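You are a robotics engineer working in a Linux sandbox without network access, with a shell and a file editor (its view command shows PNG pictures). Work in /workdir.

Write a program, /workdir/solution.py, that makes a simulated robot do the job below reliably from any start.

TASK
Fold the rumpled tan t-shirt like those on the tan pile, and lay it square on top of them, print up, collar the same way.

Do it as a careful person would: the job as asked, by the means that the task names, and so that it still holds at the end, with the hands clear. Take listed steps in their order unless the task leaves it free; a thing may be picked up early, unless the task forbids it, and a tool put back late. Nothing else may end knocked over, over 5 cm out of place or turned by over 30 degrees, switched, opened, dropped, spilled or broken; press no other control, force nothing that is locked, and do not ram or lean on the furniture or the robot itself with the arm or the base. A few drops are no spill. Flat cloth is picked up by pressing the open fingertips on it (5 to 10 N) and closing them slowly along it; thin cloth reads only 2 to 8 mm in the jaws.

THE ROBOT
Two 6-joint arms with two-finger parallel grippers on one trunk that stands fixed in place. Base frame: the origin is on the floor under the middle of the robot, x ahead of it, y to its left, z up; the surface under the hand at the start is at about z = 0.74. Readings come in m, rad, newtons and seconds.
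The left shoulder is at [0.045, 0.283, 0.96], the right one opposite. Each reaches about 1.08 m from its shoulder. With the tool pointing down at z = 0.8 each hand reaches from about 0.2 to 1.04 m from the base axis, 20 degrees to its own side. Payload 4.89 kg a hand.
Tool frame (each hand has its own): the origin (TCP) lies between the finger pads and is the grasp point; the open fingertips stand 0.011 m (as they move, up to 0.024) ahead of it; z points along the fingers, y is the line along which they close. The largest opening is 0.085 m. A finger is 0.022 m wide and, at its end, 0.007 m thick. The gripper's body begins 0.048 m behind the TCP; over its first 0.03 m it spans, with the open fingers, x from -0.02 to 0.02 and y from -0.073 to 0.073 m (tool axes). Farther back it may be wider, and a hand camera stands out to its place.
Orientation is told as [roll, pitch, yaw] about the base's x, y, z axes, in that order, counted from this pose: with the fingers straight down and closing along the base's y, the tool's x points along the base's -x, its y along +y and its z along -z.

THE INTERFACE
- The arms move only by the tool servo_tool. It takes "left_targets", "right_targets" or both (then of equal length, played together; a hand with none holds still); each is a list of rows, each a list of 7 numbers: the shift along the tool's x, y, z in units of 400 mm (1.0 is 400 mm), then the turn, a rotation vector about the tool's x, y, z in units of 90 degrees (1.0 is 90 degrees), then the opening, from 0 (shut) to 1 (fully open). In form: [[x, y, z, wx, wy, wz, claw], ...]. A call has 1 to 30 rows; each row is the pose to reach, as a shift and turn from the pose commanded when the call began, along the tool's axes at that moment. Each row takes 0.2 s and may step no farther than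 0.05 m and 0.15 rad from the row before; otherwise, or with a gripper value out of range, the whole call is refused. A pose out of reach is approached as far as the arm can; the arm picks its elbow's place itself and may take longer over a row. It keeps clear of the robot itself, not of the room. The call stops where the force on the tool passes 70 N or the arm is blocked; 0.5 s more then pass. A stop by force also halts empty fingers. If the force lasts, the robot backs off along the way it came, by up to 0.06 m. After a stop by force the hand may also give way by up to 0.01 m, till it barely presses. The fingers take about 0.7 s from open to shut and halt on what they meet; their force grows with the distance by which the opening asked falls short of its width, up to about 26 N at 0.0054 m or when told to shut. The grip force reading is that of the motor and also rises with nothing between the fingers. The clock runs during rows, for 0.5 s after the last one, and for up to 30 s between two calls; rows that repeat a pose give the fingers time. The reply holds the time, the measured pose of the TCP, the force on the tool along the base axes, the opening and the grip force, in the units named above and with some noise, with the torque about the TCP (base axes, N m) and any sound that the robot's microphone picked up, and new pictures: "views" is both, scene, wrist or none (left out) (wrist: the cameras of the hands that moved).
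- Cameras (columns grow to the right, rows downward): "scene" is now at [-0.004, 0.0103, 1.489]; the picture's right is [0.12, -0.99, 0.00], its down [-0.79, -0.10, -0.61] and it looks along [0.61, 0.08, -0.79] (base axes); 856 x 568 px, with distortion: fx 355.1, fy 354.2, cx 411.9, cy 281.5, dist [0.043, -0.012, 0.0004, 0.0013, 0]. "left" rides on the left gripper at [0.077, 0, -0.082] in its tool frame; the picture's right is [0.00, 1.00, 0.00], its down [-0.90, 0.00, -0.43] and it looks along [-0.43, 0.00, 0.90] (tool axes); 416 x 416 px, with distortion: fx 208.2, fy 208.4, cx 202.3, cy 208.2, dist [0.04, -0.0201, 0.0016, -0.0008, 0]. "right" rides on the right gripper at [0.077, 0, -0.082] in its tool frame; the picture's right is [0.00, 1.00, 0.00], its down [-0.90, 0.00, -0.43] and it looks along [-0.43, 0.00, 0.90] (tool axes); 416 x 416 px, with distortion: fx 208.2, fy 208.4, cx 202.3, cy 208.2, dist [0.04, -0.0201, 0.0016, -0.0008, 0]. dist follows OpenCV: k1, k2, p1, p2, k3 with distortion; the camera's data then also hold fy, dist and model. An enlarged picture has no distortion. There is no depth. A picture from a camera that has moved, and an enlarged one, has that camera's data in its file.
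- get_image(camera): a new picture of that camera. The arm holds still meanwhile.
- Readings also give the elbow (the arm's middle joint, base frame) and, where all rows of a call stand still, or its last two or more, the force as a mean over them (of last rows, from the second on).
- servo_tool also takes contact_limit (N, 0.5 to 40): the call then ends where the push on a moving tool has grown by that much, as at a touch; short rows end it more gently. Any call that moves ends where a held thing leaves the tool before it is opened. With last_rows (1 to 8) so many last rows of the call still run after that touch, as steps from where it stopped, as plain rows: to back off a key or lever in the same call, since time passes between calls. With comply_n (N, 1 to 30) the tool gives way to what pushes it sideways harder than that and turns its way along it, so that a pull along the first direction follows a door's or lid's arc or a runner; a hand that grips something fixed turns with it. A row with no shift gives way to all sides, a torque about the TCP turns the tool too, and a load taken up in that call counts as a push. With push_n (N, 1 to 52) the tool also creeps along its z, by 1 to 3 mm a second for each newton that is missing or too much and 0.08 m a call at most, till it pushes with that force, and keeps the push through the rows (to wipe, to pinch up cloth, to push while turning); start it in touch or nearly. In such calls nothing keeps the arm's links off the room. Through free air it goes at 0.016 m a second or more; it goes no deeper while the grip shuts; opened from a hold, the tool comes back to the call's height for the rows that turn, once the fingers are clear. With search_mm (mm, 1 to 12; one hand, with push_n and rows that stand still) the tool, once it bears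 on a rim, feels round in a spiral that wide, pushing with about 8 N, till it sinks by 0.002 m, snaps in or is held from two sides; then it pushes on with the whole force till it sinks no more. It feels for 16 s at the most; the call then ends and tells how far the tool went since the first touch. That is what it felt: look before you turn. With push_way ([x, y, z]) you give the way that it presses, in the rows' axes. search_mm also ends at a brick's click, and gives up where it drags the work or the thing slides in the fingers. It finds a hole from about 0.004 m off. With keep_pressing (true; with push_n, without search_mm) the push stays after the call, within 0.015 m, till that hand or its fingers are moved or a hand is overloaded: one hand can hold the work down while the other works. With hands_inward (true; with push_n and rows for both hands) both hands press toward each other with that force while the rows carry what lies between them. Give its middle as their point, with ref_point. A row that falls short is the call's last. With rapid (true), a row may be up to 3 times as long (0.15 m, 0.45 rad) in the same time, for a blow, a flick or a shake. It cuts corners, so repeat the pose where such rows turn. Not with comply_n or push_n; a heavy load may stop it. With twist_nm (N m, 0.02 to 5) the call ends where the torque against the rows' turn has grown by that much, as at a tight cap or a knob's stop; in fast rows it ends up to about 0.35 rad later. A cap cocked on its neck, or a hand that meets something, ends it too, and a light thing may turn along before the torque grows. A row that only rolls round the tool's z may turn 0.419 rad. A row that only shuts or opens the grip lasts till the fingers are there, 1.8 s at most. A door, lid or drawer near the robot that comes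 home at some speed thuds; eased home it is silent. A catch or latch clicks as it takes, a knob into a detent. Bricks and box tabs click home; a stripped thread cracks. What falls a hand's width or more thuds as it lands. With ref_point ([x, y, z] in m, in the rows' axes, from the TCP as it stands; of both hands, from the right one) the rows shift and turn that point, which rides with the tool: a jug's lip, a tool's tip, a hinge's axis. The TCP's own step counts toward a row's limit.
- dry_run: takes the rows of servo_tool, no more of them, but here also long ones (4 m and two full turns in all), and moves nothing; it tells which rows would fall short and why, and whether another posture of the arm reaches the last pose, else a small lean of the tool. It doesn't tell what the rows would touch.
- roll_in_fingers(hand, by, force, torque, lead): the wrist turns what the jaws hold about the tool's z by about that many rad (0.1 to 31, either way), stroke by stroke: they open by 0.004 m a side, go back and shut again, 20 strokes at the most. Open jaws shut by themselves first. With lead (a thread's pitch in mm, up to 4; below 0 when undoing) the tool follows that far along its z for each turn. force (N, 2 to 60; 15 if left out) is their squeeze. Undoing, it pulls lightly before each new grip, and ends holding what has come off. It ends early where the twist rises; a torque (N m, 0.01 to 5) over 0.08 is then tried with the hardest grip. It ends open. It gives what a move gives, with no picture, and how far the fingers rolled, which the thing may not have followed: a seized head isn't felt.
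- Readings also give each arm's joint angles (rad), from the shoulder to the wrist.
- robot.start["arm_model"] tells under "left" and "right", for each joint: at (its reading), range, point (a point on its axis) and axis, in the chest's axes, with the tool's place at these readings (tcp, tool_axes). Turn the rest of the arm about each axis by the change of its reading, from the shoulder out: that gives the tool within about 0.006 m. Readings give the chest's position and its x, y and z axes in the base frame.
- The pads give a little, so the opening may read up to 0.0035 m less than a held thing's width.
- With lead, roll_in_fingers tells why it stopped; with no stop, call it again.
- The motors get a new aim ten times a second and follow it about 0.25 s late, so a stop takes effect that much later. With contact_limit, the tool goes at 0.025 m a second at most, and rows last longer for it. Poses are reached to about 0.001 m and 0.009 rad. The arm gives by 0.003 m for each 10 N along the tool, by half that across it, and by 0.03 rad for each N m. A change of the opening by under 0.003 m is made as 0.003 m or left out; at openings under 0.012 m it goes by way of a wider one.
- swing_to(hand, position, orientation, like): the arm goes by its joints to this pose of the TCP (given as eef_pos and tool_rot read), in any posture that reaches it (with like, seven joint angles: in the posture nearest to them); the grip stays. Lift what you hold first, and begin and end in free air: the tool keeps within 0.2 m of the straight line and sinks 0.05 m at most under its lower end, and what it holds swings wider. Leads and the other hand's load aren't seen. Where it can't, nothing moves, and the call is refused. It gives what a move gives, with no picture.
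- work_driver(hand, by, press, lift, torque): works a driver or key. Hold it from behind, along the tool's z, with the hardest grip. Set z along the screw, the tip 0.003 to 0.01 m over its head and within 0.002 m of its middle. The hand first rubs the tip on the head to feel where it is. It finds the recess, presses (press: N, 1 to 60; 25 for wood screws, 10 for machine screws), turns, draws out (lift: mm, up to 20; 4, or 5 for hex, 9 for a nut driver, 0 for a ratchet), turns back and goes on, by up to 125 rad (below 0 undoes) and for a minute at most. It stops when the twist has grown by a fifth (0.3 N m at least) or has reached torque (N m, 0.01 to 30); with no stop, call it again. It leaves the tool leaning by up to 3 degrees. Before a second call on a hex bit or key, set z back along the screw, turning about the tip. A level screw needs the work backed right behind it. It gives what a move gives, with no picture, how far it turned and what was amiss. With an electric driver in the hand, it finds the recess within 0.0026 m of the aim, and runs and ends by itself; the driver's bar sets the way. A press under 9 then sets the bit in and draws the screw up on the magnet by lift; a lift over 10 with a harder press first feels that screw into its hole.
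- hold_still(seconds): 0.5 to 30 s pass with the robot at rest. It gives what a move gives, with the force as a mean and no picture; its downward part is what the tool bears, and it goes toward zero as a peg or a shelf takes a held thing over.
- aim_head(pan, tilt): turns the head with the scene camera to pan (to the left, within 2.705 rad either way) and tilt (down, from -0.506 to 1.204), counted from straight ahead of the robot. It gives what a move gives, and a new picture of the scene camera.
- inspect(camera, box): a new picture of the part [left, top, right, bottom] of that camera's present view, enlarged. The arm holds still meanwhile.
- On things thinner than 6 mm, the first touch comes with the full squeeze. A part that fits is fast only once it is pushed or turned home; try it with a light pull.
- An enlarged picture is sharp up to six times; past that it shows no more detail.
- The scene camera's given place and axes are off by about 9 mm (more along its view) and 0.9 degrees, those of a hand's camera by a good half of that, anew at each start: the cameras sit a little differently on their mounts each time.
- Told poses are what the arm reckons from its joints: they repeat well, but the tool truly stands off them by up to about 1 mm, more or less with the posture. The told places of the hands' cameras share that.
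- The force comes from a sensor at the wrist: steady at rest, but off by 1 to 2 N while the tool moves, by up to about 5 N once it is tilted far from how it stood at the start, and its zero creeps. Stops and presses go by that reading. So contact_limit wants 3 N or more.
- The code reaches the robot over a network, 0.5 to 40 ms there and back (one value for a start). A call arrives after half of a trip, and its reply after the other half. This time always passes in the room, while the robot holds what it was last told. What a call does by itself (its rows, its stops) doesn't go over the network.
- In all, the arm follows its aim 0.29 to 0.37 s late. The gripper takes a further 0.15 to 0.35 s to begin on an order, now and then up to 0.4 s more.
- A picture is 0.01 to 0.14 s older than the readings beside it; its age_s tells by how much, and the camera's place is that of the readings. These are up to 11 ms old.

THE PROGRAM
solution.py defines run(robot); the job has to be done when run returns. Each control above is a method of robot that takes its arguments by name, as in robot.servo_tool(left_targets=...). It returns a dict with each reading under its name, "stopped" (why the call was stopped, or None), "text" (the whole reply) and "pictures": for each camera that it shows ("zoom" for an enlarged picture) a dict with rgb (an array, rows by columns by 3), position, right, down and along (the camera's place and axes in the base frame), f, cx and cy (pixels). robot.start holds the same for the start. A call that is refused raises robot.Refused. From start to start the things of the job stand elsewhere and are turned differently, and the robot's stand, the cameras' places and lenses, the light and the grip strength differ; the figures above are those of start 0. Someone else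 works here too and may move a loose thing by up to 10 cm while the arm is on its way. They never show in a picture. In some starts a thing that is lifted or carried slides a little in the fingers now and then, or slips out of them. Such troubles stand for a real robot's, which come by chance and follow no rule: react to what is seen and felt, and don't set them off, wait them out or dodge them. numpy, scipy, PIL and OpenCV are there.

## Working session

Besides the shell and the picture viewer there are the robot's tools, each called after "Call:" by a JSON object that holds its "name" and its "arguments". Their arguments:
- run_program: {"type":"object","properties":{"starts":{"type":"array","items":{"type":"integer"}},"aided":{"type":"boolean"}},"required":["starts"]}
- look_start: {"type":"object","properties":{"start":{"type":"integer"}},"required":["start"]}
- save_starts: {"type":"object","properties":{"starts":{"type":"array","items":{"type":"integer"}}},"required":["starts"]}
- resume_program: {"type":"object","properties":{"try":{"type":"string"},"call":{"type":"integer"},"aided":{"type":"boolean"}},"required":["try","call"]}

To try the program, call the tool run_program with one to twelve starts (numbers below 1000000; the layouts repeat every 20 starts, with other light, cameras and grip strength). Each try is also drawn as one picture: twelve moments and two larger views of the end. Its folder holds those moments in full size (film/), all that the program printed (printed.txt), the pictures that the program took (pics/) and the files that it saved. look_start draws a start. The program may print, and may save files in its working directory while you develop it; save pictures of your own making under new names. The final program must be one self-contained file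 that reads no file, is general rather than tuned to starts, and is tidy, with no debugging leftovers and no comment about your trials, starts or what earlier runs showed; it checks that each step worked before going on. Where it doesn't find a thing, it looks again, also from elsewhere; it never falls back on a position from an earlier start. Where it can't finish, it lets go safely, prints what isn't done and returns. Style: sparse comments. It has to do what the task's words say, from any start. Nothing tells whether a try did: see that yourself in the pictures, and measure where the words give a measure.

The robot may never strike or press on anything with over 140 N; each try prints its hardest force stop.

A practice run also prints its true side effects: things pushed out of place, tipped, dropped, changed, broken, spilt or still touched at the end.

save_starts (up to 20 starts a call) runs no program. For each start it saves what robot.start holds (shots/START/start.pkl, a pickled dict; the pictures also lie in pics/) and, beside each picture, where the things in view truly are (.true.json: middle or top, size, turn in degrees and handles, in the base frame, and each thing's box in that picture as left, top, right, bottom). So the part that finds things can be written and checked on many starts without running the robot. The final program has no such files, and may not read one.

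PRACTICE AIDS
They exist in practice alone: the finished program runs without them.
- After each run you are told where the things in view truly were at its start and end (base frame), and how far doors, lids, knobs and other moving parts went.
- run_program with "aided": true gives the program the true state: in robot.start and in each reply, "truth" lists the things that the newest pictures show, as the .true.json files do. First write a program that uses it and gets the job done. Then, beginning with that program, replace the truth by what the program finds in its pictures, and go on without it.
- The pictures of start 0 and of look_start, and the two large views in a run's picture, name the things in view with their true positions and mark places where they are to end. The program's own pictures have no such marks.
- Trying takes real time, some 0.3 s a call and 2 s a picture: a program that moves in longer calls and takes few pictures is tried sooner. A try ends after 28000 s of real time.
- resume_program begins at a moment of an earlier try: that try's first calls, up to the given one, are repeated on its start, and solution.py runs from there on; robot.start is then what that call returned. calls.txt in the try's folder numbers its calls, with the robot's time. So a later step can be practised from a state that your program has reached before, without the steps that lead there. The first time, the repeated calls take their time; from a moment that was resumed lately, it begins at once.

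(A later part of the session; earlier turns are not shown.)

View /workdir/pics/t.png

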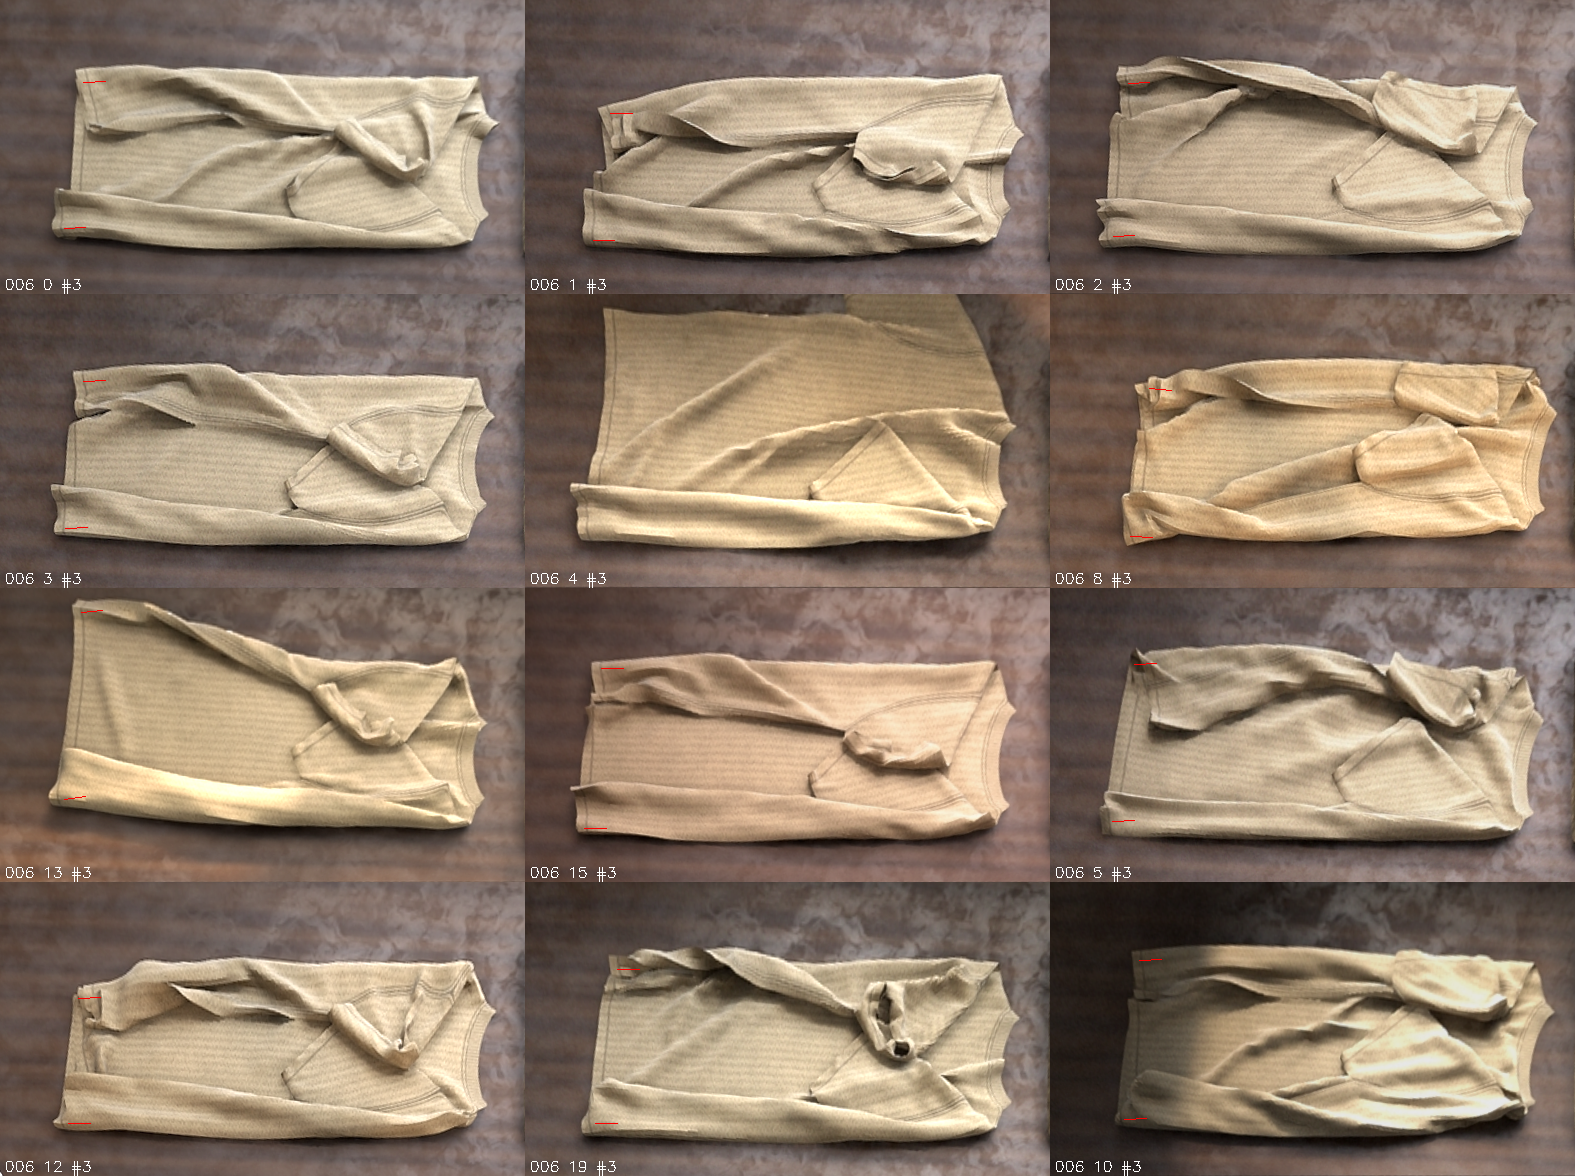

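View /workdir/pics/t2.png

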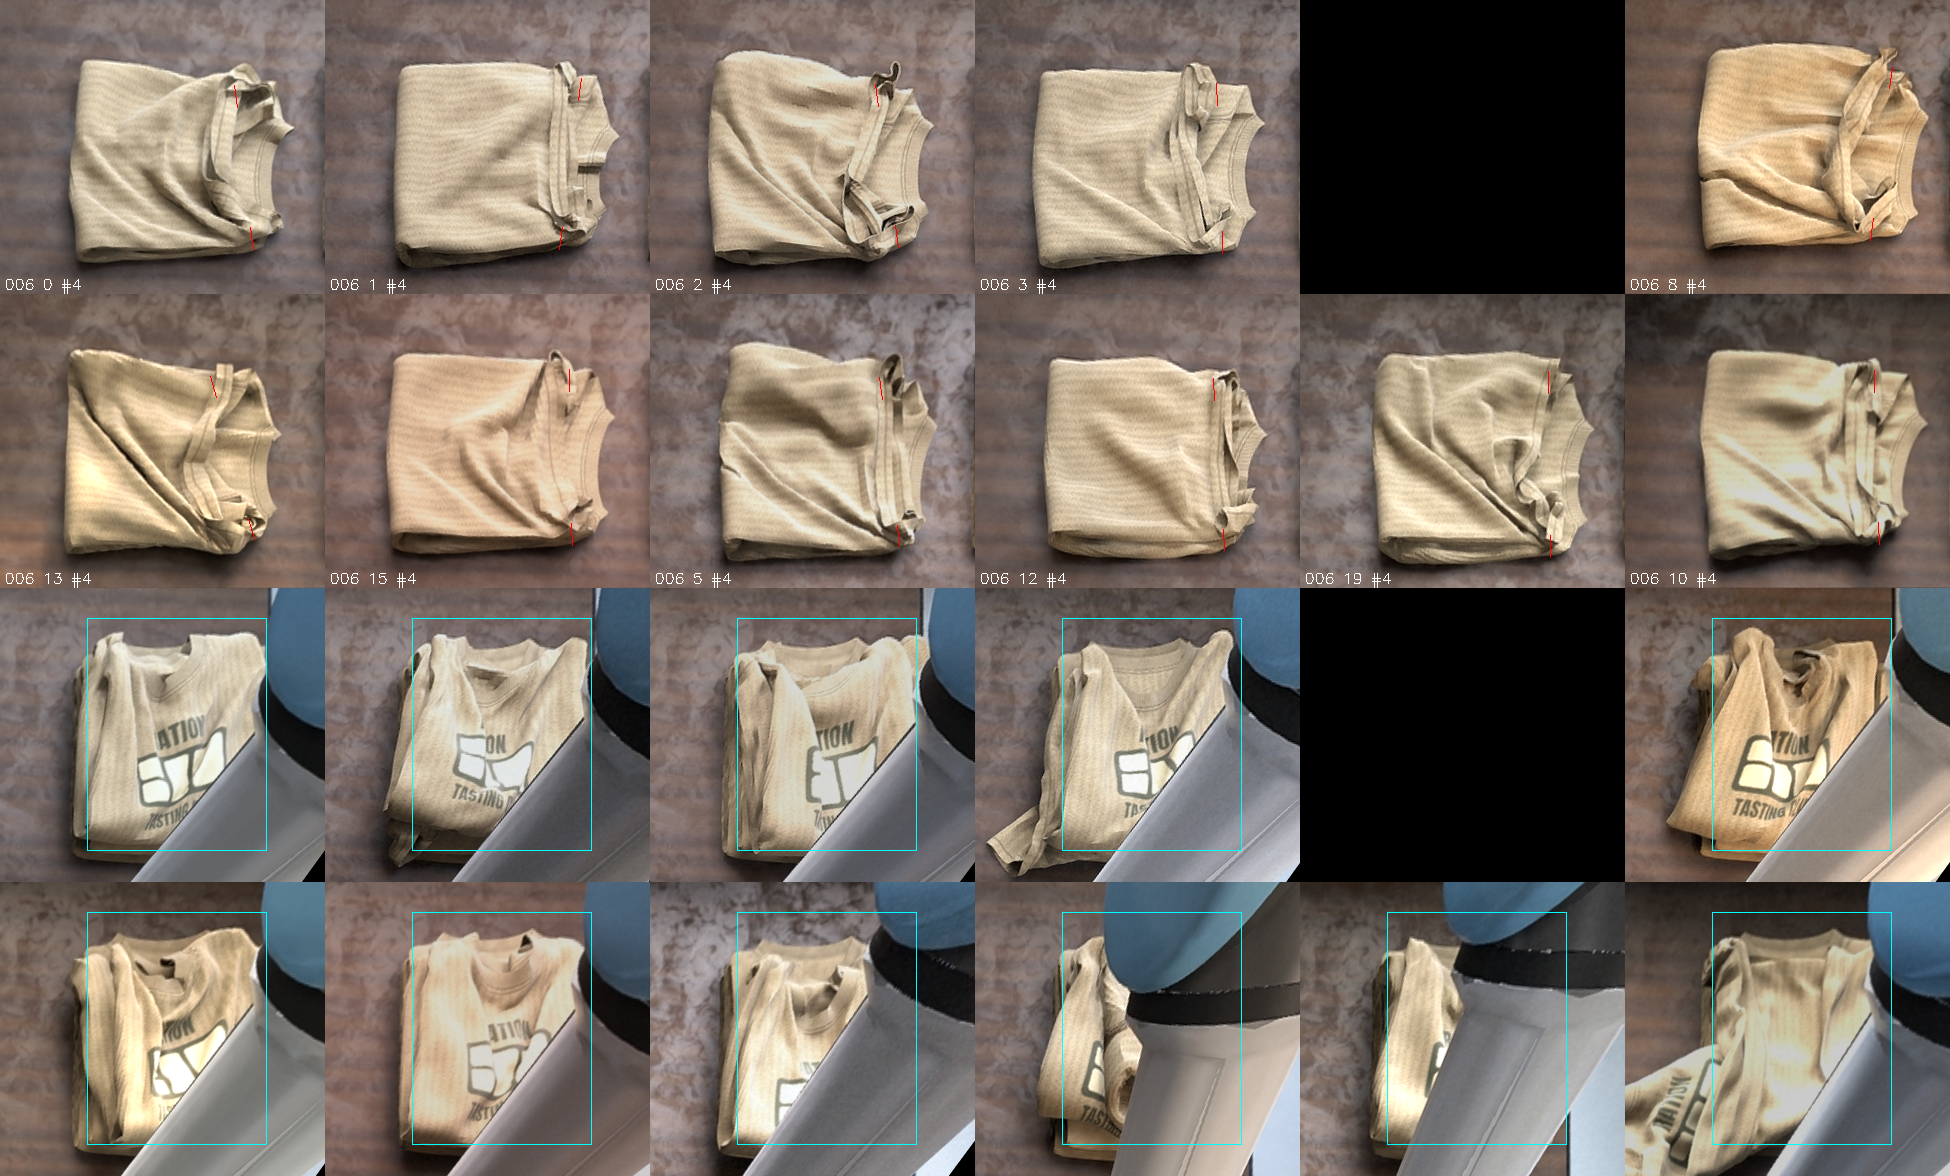

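```bash
cd /workdir; ls runs/006_start0/pics | grep png | tr '\n' ' '; cut -c1-215 runs/006_start0/log.txt | sed -n '3,200p' | grep -v views_from | sed 's/real=[0-9]* //; s/, /,/g'
```

```text
000_left.png 000_right.png 000_scene.png 001_scene.png 002_left.png 002_right.png 003_zoom.png 004_left.png 004_right.png 006_left.png 006_right.png 007_left.png 007_right.png 009_right.png 011_left.png 011_right.png 012_zoom.png 019_scene.png 020_scene.png 023_left.png 023_right.png 025_zoom.png 032_scene.png 044_scene.png 045_scene.png 048_left.png 048_right.png 050_zoom.png 057_scene.png 060_left.png 060_right.png 062_zoom.png 070_scene.png 073_left.png 073_right.png 074_zoom.png 082_scene.png 083_scene.png 084_scene.png 087_left.png 087_right.png 089_left.png 089_right.png 090_zoom.png 093_left.png 093_right.png 094_zoom.png PILE 0.032 [0.28534644842147827,0.35705801844596863] [ 0.69112541 -0.55901162] 0.006172558781436521 TABLE 0.2745000123977661 0.9764999747276306 0.4334999918937683
LOOK 0 after call 9 [{'own_corners': [[0.628,-0.031,0.764],[0.432,0.141,0.764],[0.579,-0.287,0.741],[0.553,0.323,0.741]],'neck': [0.775,0.041,0.742],'top_z': 0.795}]
SPOTS 0 [[0.6949,0.2294,2.26],[0.7298,-0.0876,1.09]]
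10 take/hover/travel t=27.9 | l [0.694,0.231,0.832] F=[-0.3,0.3,0.0] o=40.0 g=0.1 | r [0.73,-0.089,0.832] F=[0.1,0.0,0.3] o=39.7 g=0.0 
11 take/pinch/move t=30.6 | l [0.695,0.232,0.768] F=[-0.4,0.0,0.2] o=40.0 g=0.1 | r [0.73,-0.088,0.767] F=[-0.3,-0.2,0.1] o=39.7 g=0.1 
12 take/pinch/stay t=31.9 | l [0.696,0.231,0.764] F=[-1.8,-0.4,11.4] o=40.9 g=1.9 | r [0.73,-0.088,0.765] F=[-1.9,-0.5,8.7] o=40.3 g=1.5 
13 pinch/grip/stay t=37.6 | l [0.695,0.232,0.766] F=[0.4,-0.8,8.1] o=4.9 g=5.4 | r [0.731,-0.088,0.767] F=[-1.2,-0.4,7.7] o=4.3 g=6.4 
14 _run_code/spread/move t=42.9 | l [0.566,0.342,1.387] F=[0.2,0.0,0.5] o=4.3 g=4.0 | r [0.292,0.19,1.433] F=[-0.4,0.2,0.3] o=4.3 g=6.3 
15 _run_code/spread/move t=48.2 | l [0.823,-0.15,0.778] F=[0.0,0.2,0.8] o=4.3 g=4.9 | r [0.587,-0.334,0.779] F=[-1.3,0.4,0.1] o=4.1 g=5.7 
16 let_go/grip/stay t=49.6 | l [0.823,-0.15,0.779] F=[0.3,0.2,0.6] o=25.2 g=0.0 | r [0.587,-0.334,0.779] F=[-0.5,0.8,0.5] o=25.2 g=0.0 
17 spread/let_go/move t=51.1 | l [0.819,-0.143,0.867] F=[0.2,0.1,0.1] o=25.2 g=0.1 | r [0.584,-0.328,0.868] F=[-0.8,0.1,-0.1] o=25.2 g=0.0 
LOOK 1 after call 19 [{'own_corners': [[0.561,0.344,0.742],[0.262,0.151,0.664],[0.506,-0.191,0.747],[0.798,-0.031,0.741]],'neck': [0.696,-0.293,0.742],'top_z': 0.776}]
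SPOTS 1 [[0.5484,0.3241,0.49],[0.8001,-0.1903,0.49]]
20 take/hover/travel t=62.0 | l [0.549,0.322,0.833] F=[0.3,-0.1,0.2] o=35.1 g=0.0 | r [0.8,-0.189,0.833] F=[-0.3,0.1,-0.4] o=35.1 g=0.1 
21 take/pinch/move t=63.7 | l [0.548,0.323,0.767] F=[-0.1,0.5,1.9] o=35.1 g=0.3 | r [0.801,-0.189,0.767] F=[-0.1,0.1,0.4] o=35.1 g=0.4 
22 take/pinch/stay t=65.0 | l [0.548,0.323,0.766] F=[0.2,0.6,5.8] o=35.7 g=0.4 | r [0.801,-0.189,0.766] F=[-1.7,1.4,9.7] o=35.7 g=0.7 
23 pinch/grip/stay t=70.7 | l [0.549,0.323,0.768] F=[-1.4,-0.1,7.9] o=4.3 g=7.1 | r [0.801,-0.189,0.767] F=[-1.3,0.6,7.8] o=5.5 g=3.3 
24 _run_code/turn_over/move t=74.8 | l [0.799,0.224,1.308] F=[0.6,0.1,-0.3] o=4.1 g=6.0 | r [0.874,-0.314,1.305] F=[-1.1,1.3,-0.5] o=3.5 g=25.5 
25 turn_over/tauten/stay t=76.2 | l [0.799,0.224,1.308] F=[0.6,0.1,-0.4] o=4.1 g=6.1 | r [0.874,-0.314,1.304] F=[-1.0,1.4,-0.7] o=3.5 g=25.6 
26 turn_over/tauten/move t=77.5 | l [0.798,0.233,1.308] F=[0.4,-0.5,-0.4] o=4.1 g=5.7 | r [0.874,-0.314,1.304] F=[-0.7,1.4,-0.8] o=3.5 g=25.6 
27 turn_over/tauten/move t=78.8 | l [0.796,0.243,1.308] F=[0.8,-0.6,-0.5] o=4.1 g=6.3 | r [0.874,-0.314,1.304] F=[-1.0,1.4,-0.9] o=3.5 g=25.6 
28 turn_over/tauten/move t=80.1 | l [0.794,0.253,1.308] F=[0.5,-0.6,-0.1] o=4.1 g=6.0 | r [0.874,-0.314,1.304] F=[-1.2,1.5,-0.1] o=3.5 g=25.5 
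29 turn_over/tauten/move t=81.4 | l [0.793,0.263,1.308] F=[0.6,-0.5,-0.2] o=4.1 g=6.2 | r [0.874,-0.314,1.304] F=[-1.1,1.4,-0.4] o=3.5 g=25.7 
30 turn_over/tauten/move t=82.7 | l [0.792,0.272,1.308] F=[1.0,-0.9,-0.2] o=4.1 g=5.7 | r [0.874,-0.314,1.304] F=[-1.1,1.3,-0.4] o=3.5 g=25.8 
31 turn_over/tauten/move t=84.0 | l [0.79,0.282,1.308] F=[0.5,-0.4,-0.1] o=4.1 g=6.0 | r [0.874,-0.314,1.304] F=[-1.1,1.9,-0.7] o=3.5 g=26.1 
32 turn_over/tauten/move t=85.3 | l [0.789,0.292,1.308] F=[0.8,-1.2,-0.1] o=4.1 g=5.4 | r [0.874,-0.314,1.304] F=[-1.3,2.1,-0.7] o=3.5 g=25.9 
33 turn_over/tauten/move t=86.6 | l [0.787,0.302,1.308] F=[0.9,-1.8,-0.4] o=4.1 g=6.5 | r [0.874,-0.314,1.304] F=[-1.3,2.9,-0.6] o=3.5 g=25.8 
34 _run_code/turn_over/move t=90.9 | l [0.31,0.303,0.804] F=[0.9,-0.8,-0.3] o=4.1 g=5.6 | r [0.377,-0.309,0.779] F=[-0.2,1.0,-0.2] o=3.2 g=25.8 
35 _run_code/turn_over/move t=92.9 | l [0.425,0.302,0.783] F=[0.0,-0.3,-0.1] o=4.1 g=5.7 | r [0.377,-0.309,0.779] F=[0.3,0.6,0.0] o=3.2 g=25.8 
36 let_go/grip/stay t=94.4 | l [0.424,0.302,0.783] F=[0.1,0.0,0.0] o=24.9 g=0.0 | r [0.377,-0.309,0.779] F=[0.2,0.6,-0.2] o=25.2 g=0.0 
37 turn_over/let_go/move t=95.9 | l [0.424,0.302,0.872] F=[0.2,0.1,-0.4] o=24.9 g=0.2 | r [0.376,-0.309,0.869] F=[-0.6,0.4,-0.5] o=25.2 g=0.1 
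LOOK 2 after call 39 [{'own_corners': [[0.435,0.32,0.755],[0.729,0.281,0.742],[0.822,-0.249,0.749],[0.528,-0.164,0.748]],'neck': [0.489,-0.346,0.742],'top_z': 0.777}]
SPOTS 2 [[0.7235,0.2612,0.01],[0.8091,-0.2378,0.58]]
40 take/hover/travel t=106.8 | l [0.722,0.26,0.833] F=[0.0,0.1,0.2] o=34.8 g=0.1 | r [0.808,-0.236,0.832] F=[0.6,0.4,-0.2] o=35.1 g=0.1 
41 take/pinch/move t=108.5 | l [0.722,0.26,0.767] F=[0.2,0.2,0.1] o=34.8 g=0.0 | r [0.809,-0.236,0.768] F=[-0.1,0.3,-0.3] o=35.1 g=0.1 
42 take/pinch/stay t=109.8 | l [0.723,0.26,0.765] F=[-0.7,0.3,9.7] o=35.7 g=1.3 | r [0.81,-0.236,0.766] F=[-0.8,1.1,7.9] o=36.0 g=0.6 
43 pinch/grip/stay t=115.5 | l [0.723,0.26,0.766] F=[0.3,0.1,8.1] o=3.2 g=26.0 | r [0.81,-0.236,0.768] F=[0.6,0.1,9.0] o=6.1 g=3.5 
44 _run_code/fold_side/move t=119.2 | l [0.544,0.258,0.781] F=[0.3,0.3,0.0] o=3.2 g=25.8 | r [0.47,-0.242,0.783] F=[0.8,0.7,0.4] o=3.2 g=25.4 
45 let_go/grip/stay t=120.8 | l [0.546,0.258,0.781] F=[0.2,0.0,0.4] o=25.2 g=0.1 | r [0.47,-0.242,0.783] F=[0.3,0.7,-0.2] o=25.2 g=0.1 
46 fold_side/let_go/move t=122.3 | l [0.545,0.258,0.871] F=[0.1,0.0,-0.4] o=25.2 g=0.0 | r [0.47,-0.242,0.872] F=[0.5,0.2,-0.8] o=25.5 g=0.1 
LOOK 3 after call 48 [{'own_corners': [[0.437,0.317,0.755],[0.546,0.274,0.755],[0.481,-0.246,0.772],[0.528,-0.164,0.747]],'neck': [0.488,-0.346,0.742],'top_z': 0.777}]
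SPOTS 3 [[0.6203,0.2695,1.62],[0.3867,0.3007,1.62]]
49 take/hover/travel t=133.8 | l [0.62,0.268,0.834] F=[0.2,0.3,0.5] o=40.0 g=0.0 | r [0.381,0.3,0.832] F=[-0.5,0.1,0.6] o=40.3 g=0.1 
50 take/pinch/move t=135.5 | l [0.62,0.268,0.769] F=[-0.2,0.2,0.4] o=40.0 g=0.1 | r [0.381,0.301,0.771] F=[-1.0,0.6,0.9] o=40.3 g=0.3 
51 take/pinch/stay t=136.8 | l [0.62,0.268,0.766] F=[-0.7,0.0,9.1] o=40.9 g=1.3 | r [0.382,0.301,0.769] F=[-1.7,0.3,5.8] o=40.9 g=0.0 
52 take/pinch/stay t=138.1 | l [0.62,0.268,0.766] F=[-1.1,0.2,8.3] o=40.3 g=0.8 | r [0.382,0.301,0.769] F=[-1.1,-0.1,6.8] o=40.9 g=0.6 
53 pinch/grip/stay t=143.8 | l [0.621,0.268,0.768] F=[0.7,0.4,7.2] o=4.1 g=9.6 | r [0.383,0.301,0.77] F=[-1.1,-0.4,8.2] o=6.1 g=3.9 
54 _run_code/fold_hem/move t=148.9 | l [0.602,-0.264,0.823] F=[0.9,0.0,0.0] o=3.2 g=7.2 | r [0.349,-0.273,0.834] F=[-0.9,0.6,0.0] o=3.5 g=25.4 
55 let_go/grip/stay t=150.3 | l [0.602,-0.264,0.824] F=[0.5,-0.1,0.5] o=20.3 g=0.0 | r [0.349,-0.273,0.834] F=[-1.0,0.7,0.2] o=20.3 g=0.1 
56 fold_hem/let_go/move t=151.2 | l [0.602,-0.287,0.824] F=[0.0,0.2,-0.1] o=20.3 g=0.0 | r [0.35,-0.273,0.834] F=[-0.8,0.6,0.4] o=20.3 g=0.1 
LOOK 4 after call 58 [{'own_corners': [[0.406,-0.34,0.752],[0.556,-0.325,0.775],[0.472,-0.238,0.765],[0.527,-0.156,0.747]],'neck': [0.479,-0.336,0.742],'top_z': 0.795}]
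SPOTS 4 [[0.369,-0.3024,0.11],[0.5966,-0.2767,-3.03]]
59 take/hover/travel t=160.9 | l [0.366,-0.302,0.832] F=[0.8,0.3,0.1] o=50.5 g=0.1 | r [0.6,-0.278,0.833] F=[0.1,-0.3,-0.1] o=50.5 g=0.0 
60 take/pinch/move t=162.6 | l [0.366,-0.303,0.771] F=[0.4,0.1,0.7] o=50.5 g=0.2 | r [0.6,-0.278,0.771] F=[0.4,0.2,0.4] o=50.5 g=0.0 
61 take/pinch/stay t=163.9 | l [0.368,-0.303,0.765] F=[-2.3,1.0,10.7] o=51.3 g=2.1 | r [0.6,-0.278,0.764] F=[2.3,-0.6,11.4] o=51.9 g=3.0 
62 take/pinch/move t=165.6 | l [0.387,-0.301,0.765] F=[-5.0,0.5,8.7] o=49.9 g=3.2 | r [0.579,-0.28,0.765] F=[4.6,0.7,7.1] o=51.6 g=2.8 
63 pinch/grip/stay t=169.4 | l [0.39,-0.301,0.766] F=[1.4,1.6,11.3] o=9.3 g=26.2 | r [0.578,-0.28,0.769] F=[-1.8,-0.4,11.0] o=8.7 g=20.0 
64 _run_code/stack/move t=176.2 | l [0.372,-0.209,1.135] F=[0.6,-1.7,1.6] o=8.4 g=24.0 | r [0.372,-0.416,1.136] F=[2.0,1.2,-0.1] o=7.2 g=15.7 
65 _run_code/stack/move t=178.2 | l [0.335,-0.459,1.125] F=[0.8,-1.9,1.3] o=8.4 g=24.0 | r [0.336,-0.664,1.126] F=[1.6,1.9,0.1] o=7.2 g=15.1 
66 _run_code/stack/move t=181.9 | l [0.625,-0.455,0.814] F=[-0.1,-0.6,2.9] o=8.4 g=23.9 | r [0.626,-0.664,0.815] F=[1.4,-0.2,2.0] o=6.7 g=15.2 
67 let_go/grip/stay t=183.4 | l [0.625,-0.455,0.813] F=[0.6,0.1,2.1] o=30.4 g=0.1 | r [0.626,-0.664,0.814] F=[2.3,-0.5,1.1] o=29.9 g=0.1 
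68 stack/let_go/move t=185.3 | l [0.623,-0.384,0.899] F=[0.9,0.0,1.8] o=30.4 g=0.1 | r [0.626,-0.733,0.902] F=[1.5,-0.3,0.3] o=29.9 g=0.1 
LOOK 5 after call 71 [{'own_corners': [[0.665,-0.469,0.789],[0.645,-0.649,0.781],[0.523,-0.558,0.784],[0.437,-0.558,0.784]],'neck': [0.641,-0.549,0.787],'top_z': 0.829}]
TROUBLE the shirt is not in sight
72 let_go/grip/stay t=196.1 | l [0.675,0.217,1.158] F=[0.0,0.2,-0.4] o=25.2 g=0.0 | r [0.674,-0.199,1.158] F=[-0.2,0.5,-0.2] o=24.9 g=0.0 
73 _run_code/let_go/move t=197.6 | l [0.675,0.217,1.248] F=[0.0,0.0,-0.6] o=25.2 g=0.1 | r [0.674,-0.199,1.248] F=[-0.1,0.6,-1.0] o=24.9 g=0.0 
LOOK 6 after call 75 [{'own_corners': [[0.665,-0.469,0.789],[0.645,-0.649,0.781],[0.523,-0.558,0.784],[0.437,-0.558,0.784]],'neck': [0.641,-0.549,0.787],'top_z': 0.829}]
```

View /workdir/runs/006_start0/film.png

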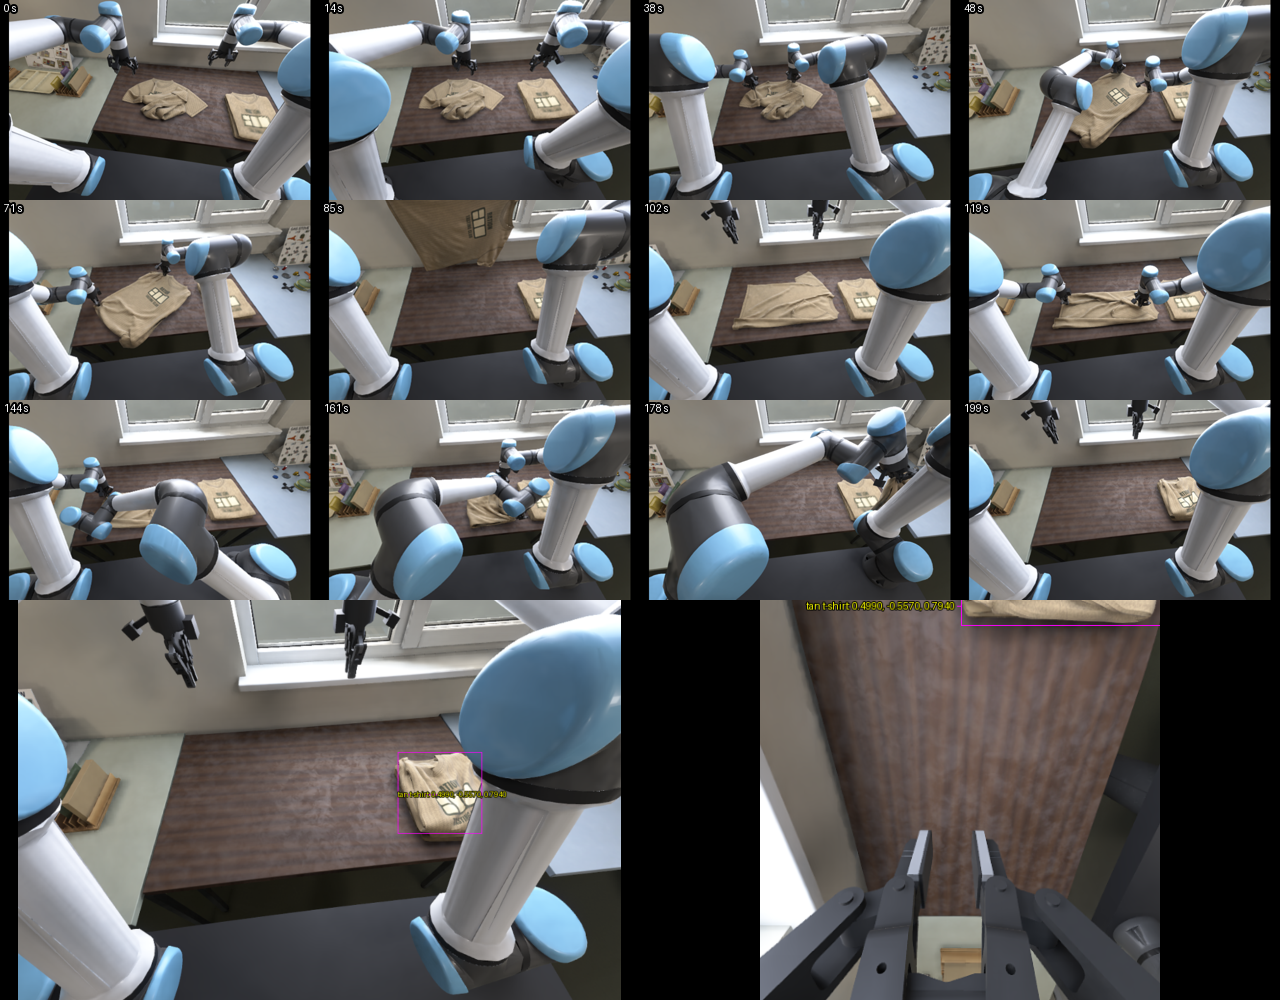

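```bash
cd /workdir; ls; wc -l dev/*.py; cat dev/build.sh
```

```text
dev
pics
runs
shots
solution.py
start0
  129 dev/cal.py
   24 dev/e1.py
   39 dev/e2.py
   79 dev/e3.py
  103 dev/e4.py
   45 dev/fake.py
   64 dev/fake2.py
   63 dev/h_dev.py
   26 dev/kin.py
  261 dev/lib.py
   55 dev/p_base.py
  254 dev/p_job.py
  197 dev/p_move.py
   26 dev/p_pile.py
  239 dev/p_see.py
   30 dev/r6.py
   28 dev/sh.py
   16 dev/sheet.py
   34 dev/t_see.py
   25 dev/viz.py
 1737 total
#!/bin/sh
cd /workdir/dev; cat p_base.py p_see.py p_pile.py p_move.py p_job.py h_dev.py $1.py > ../solution.py
```

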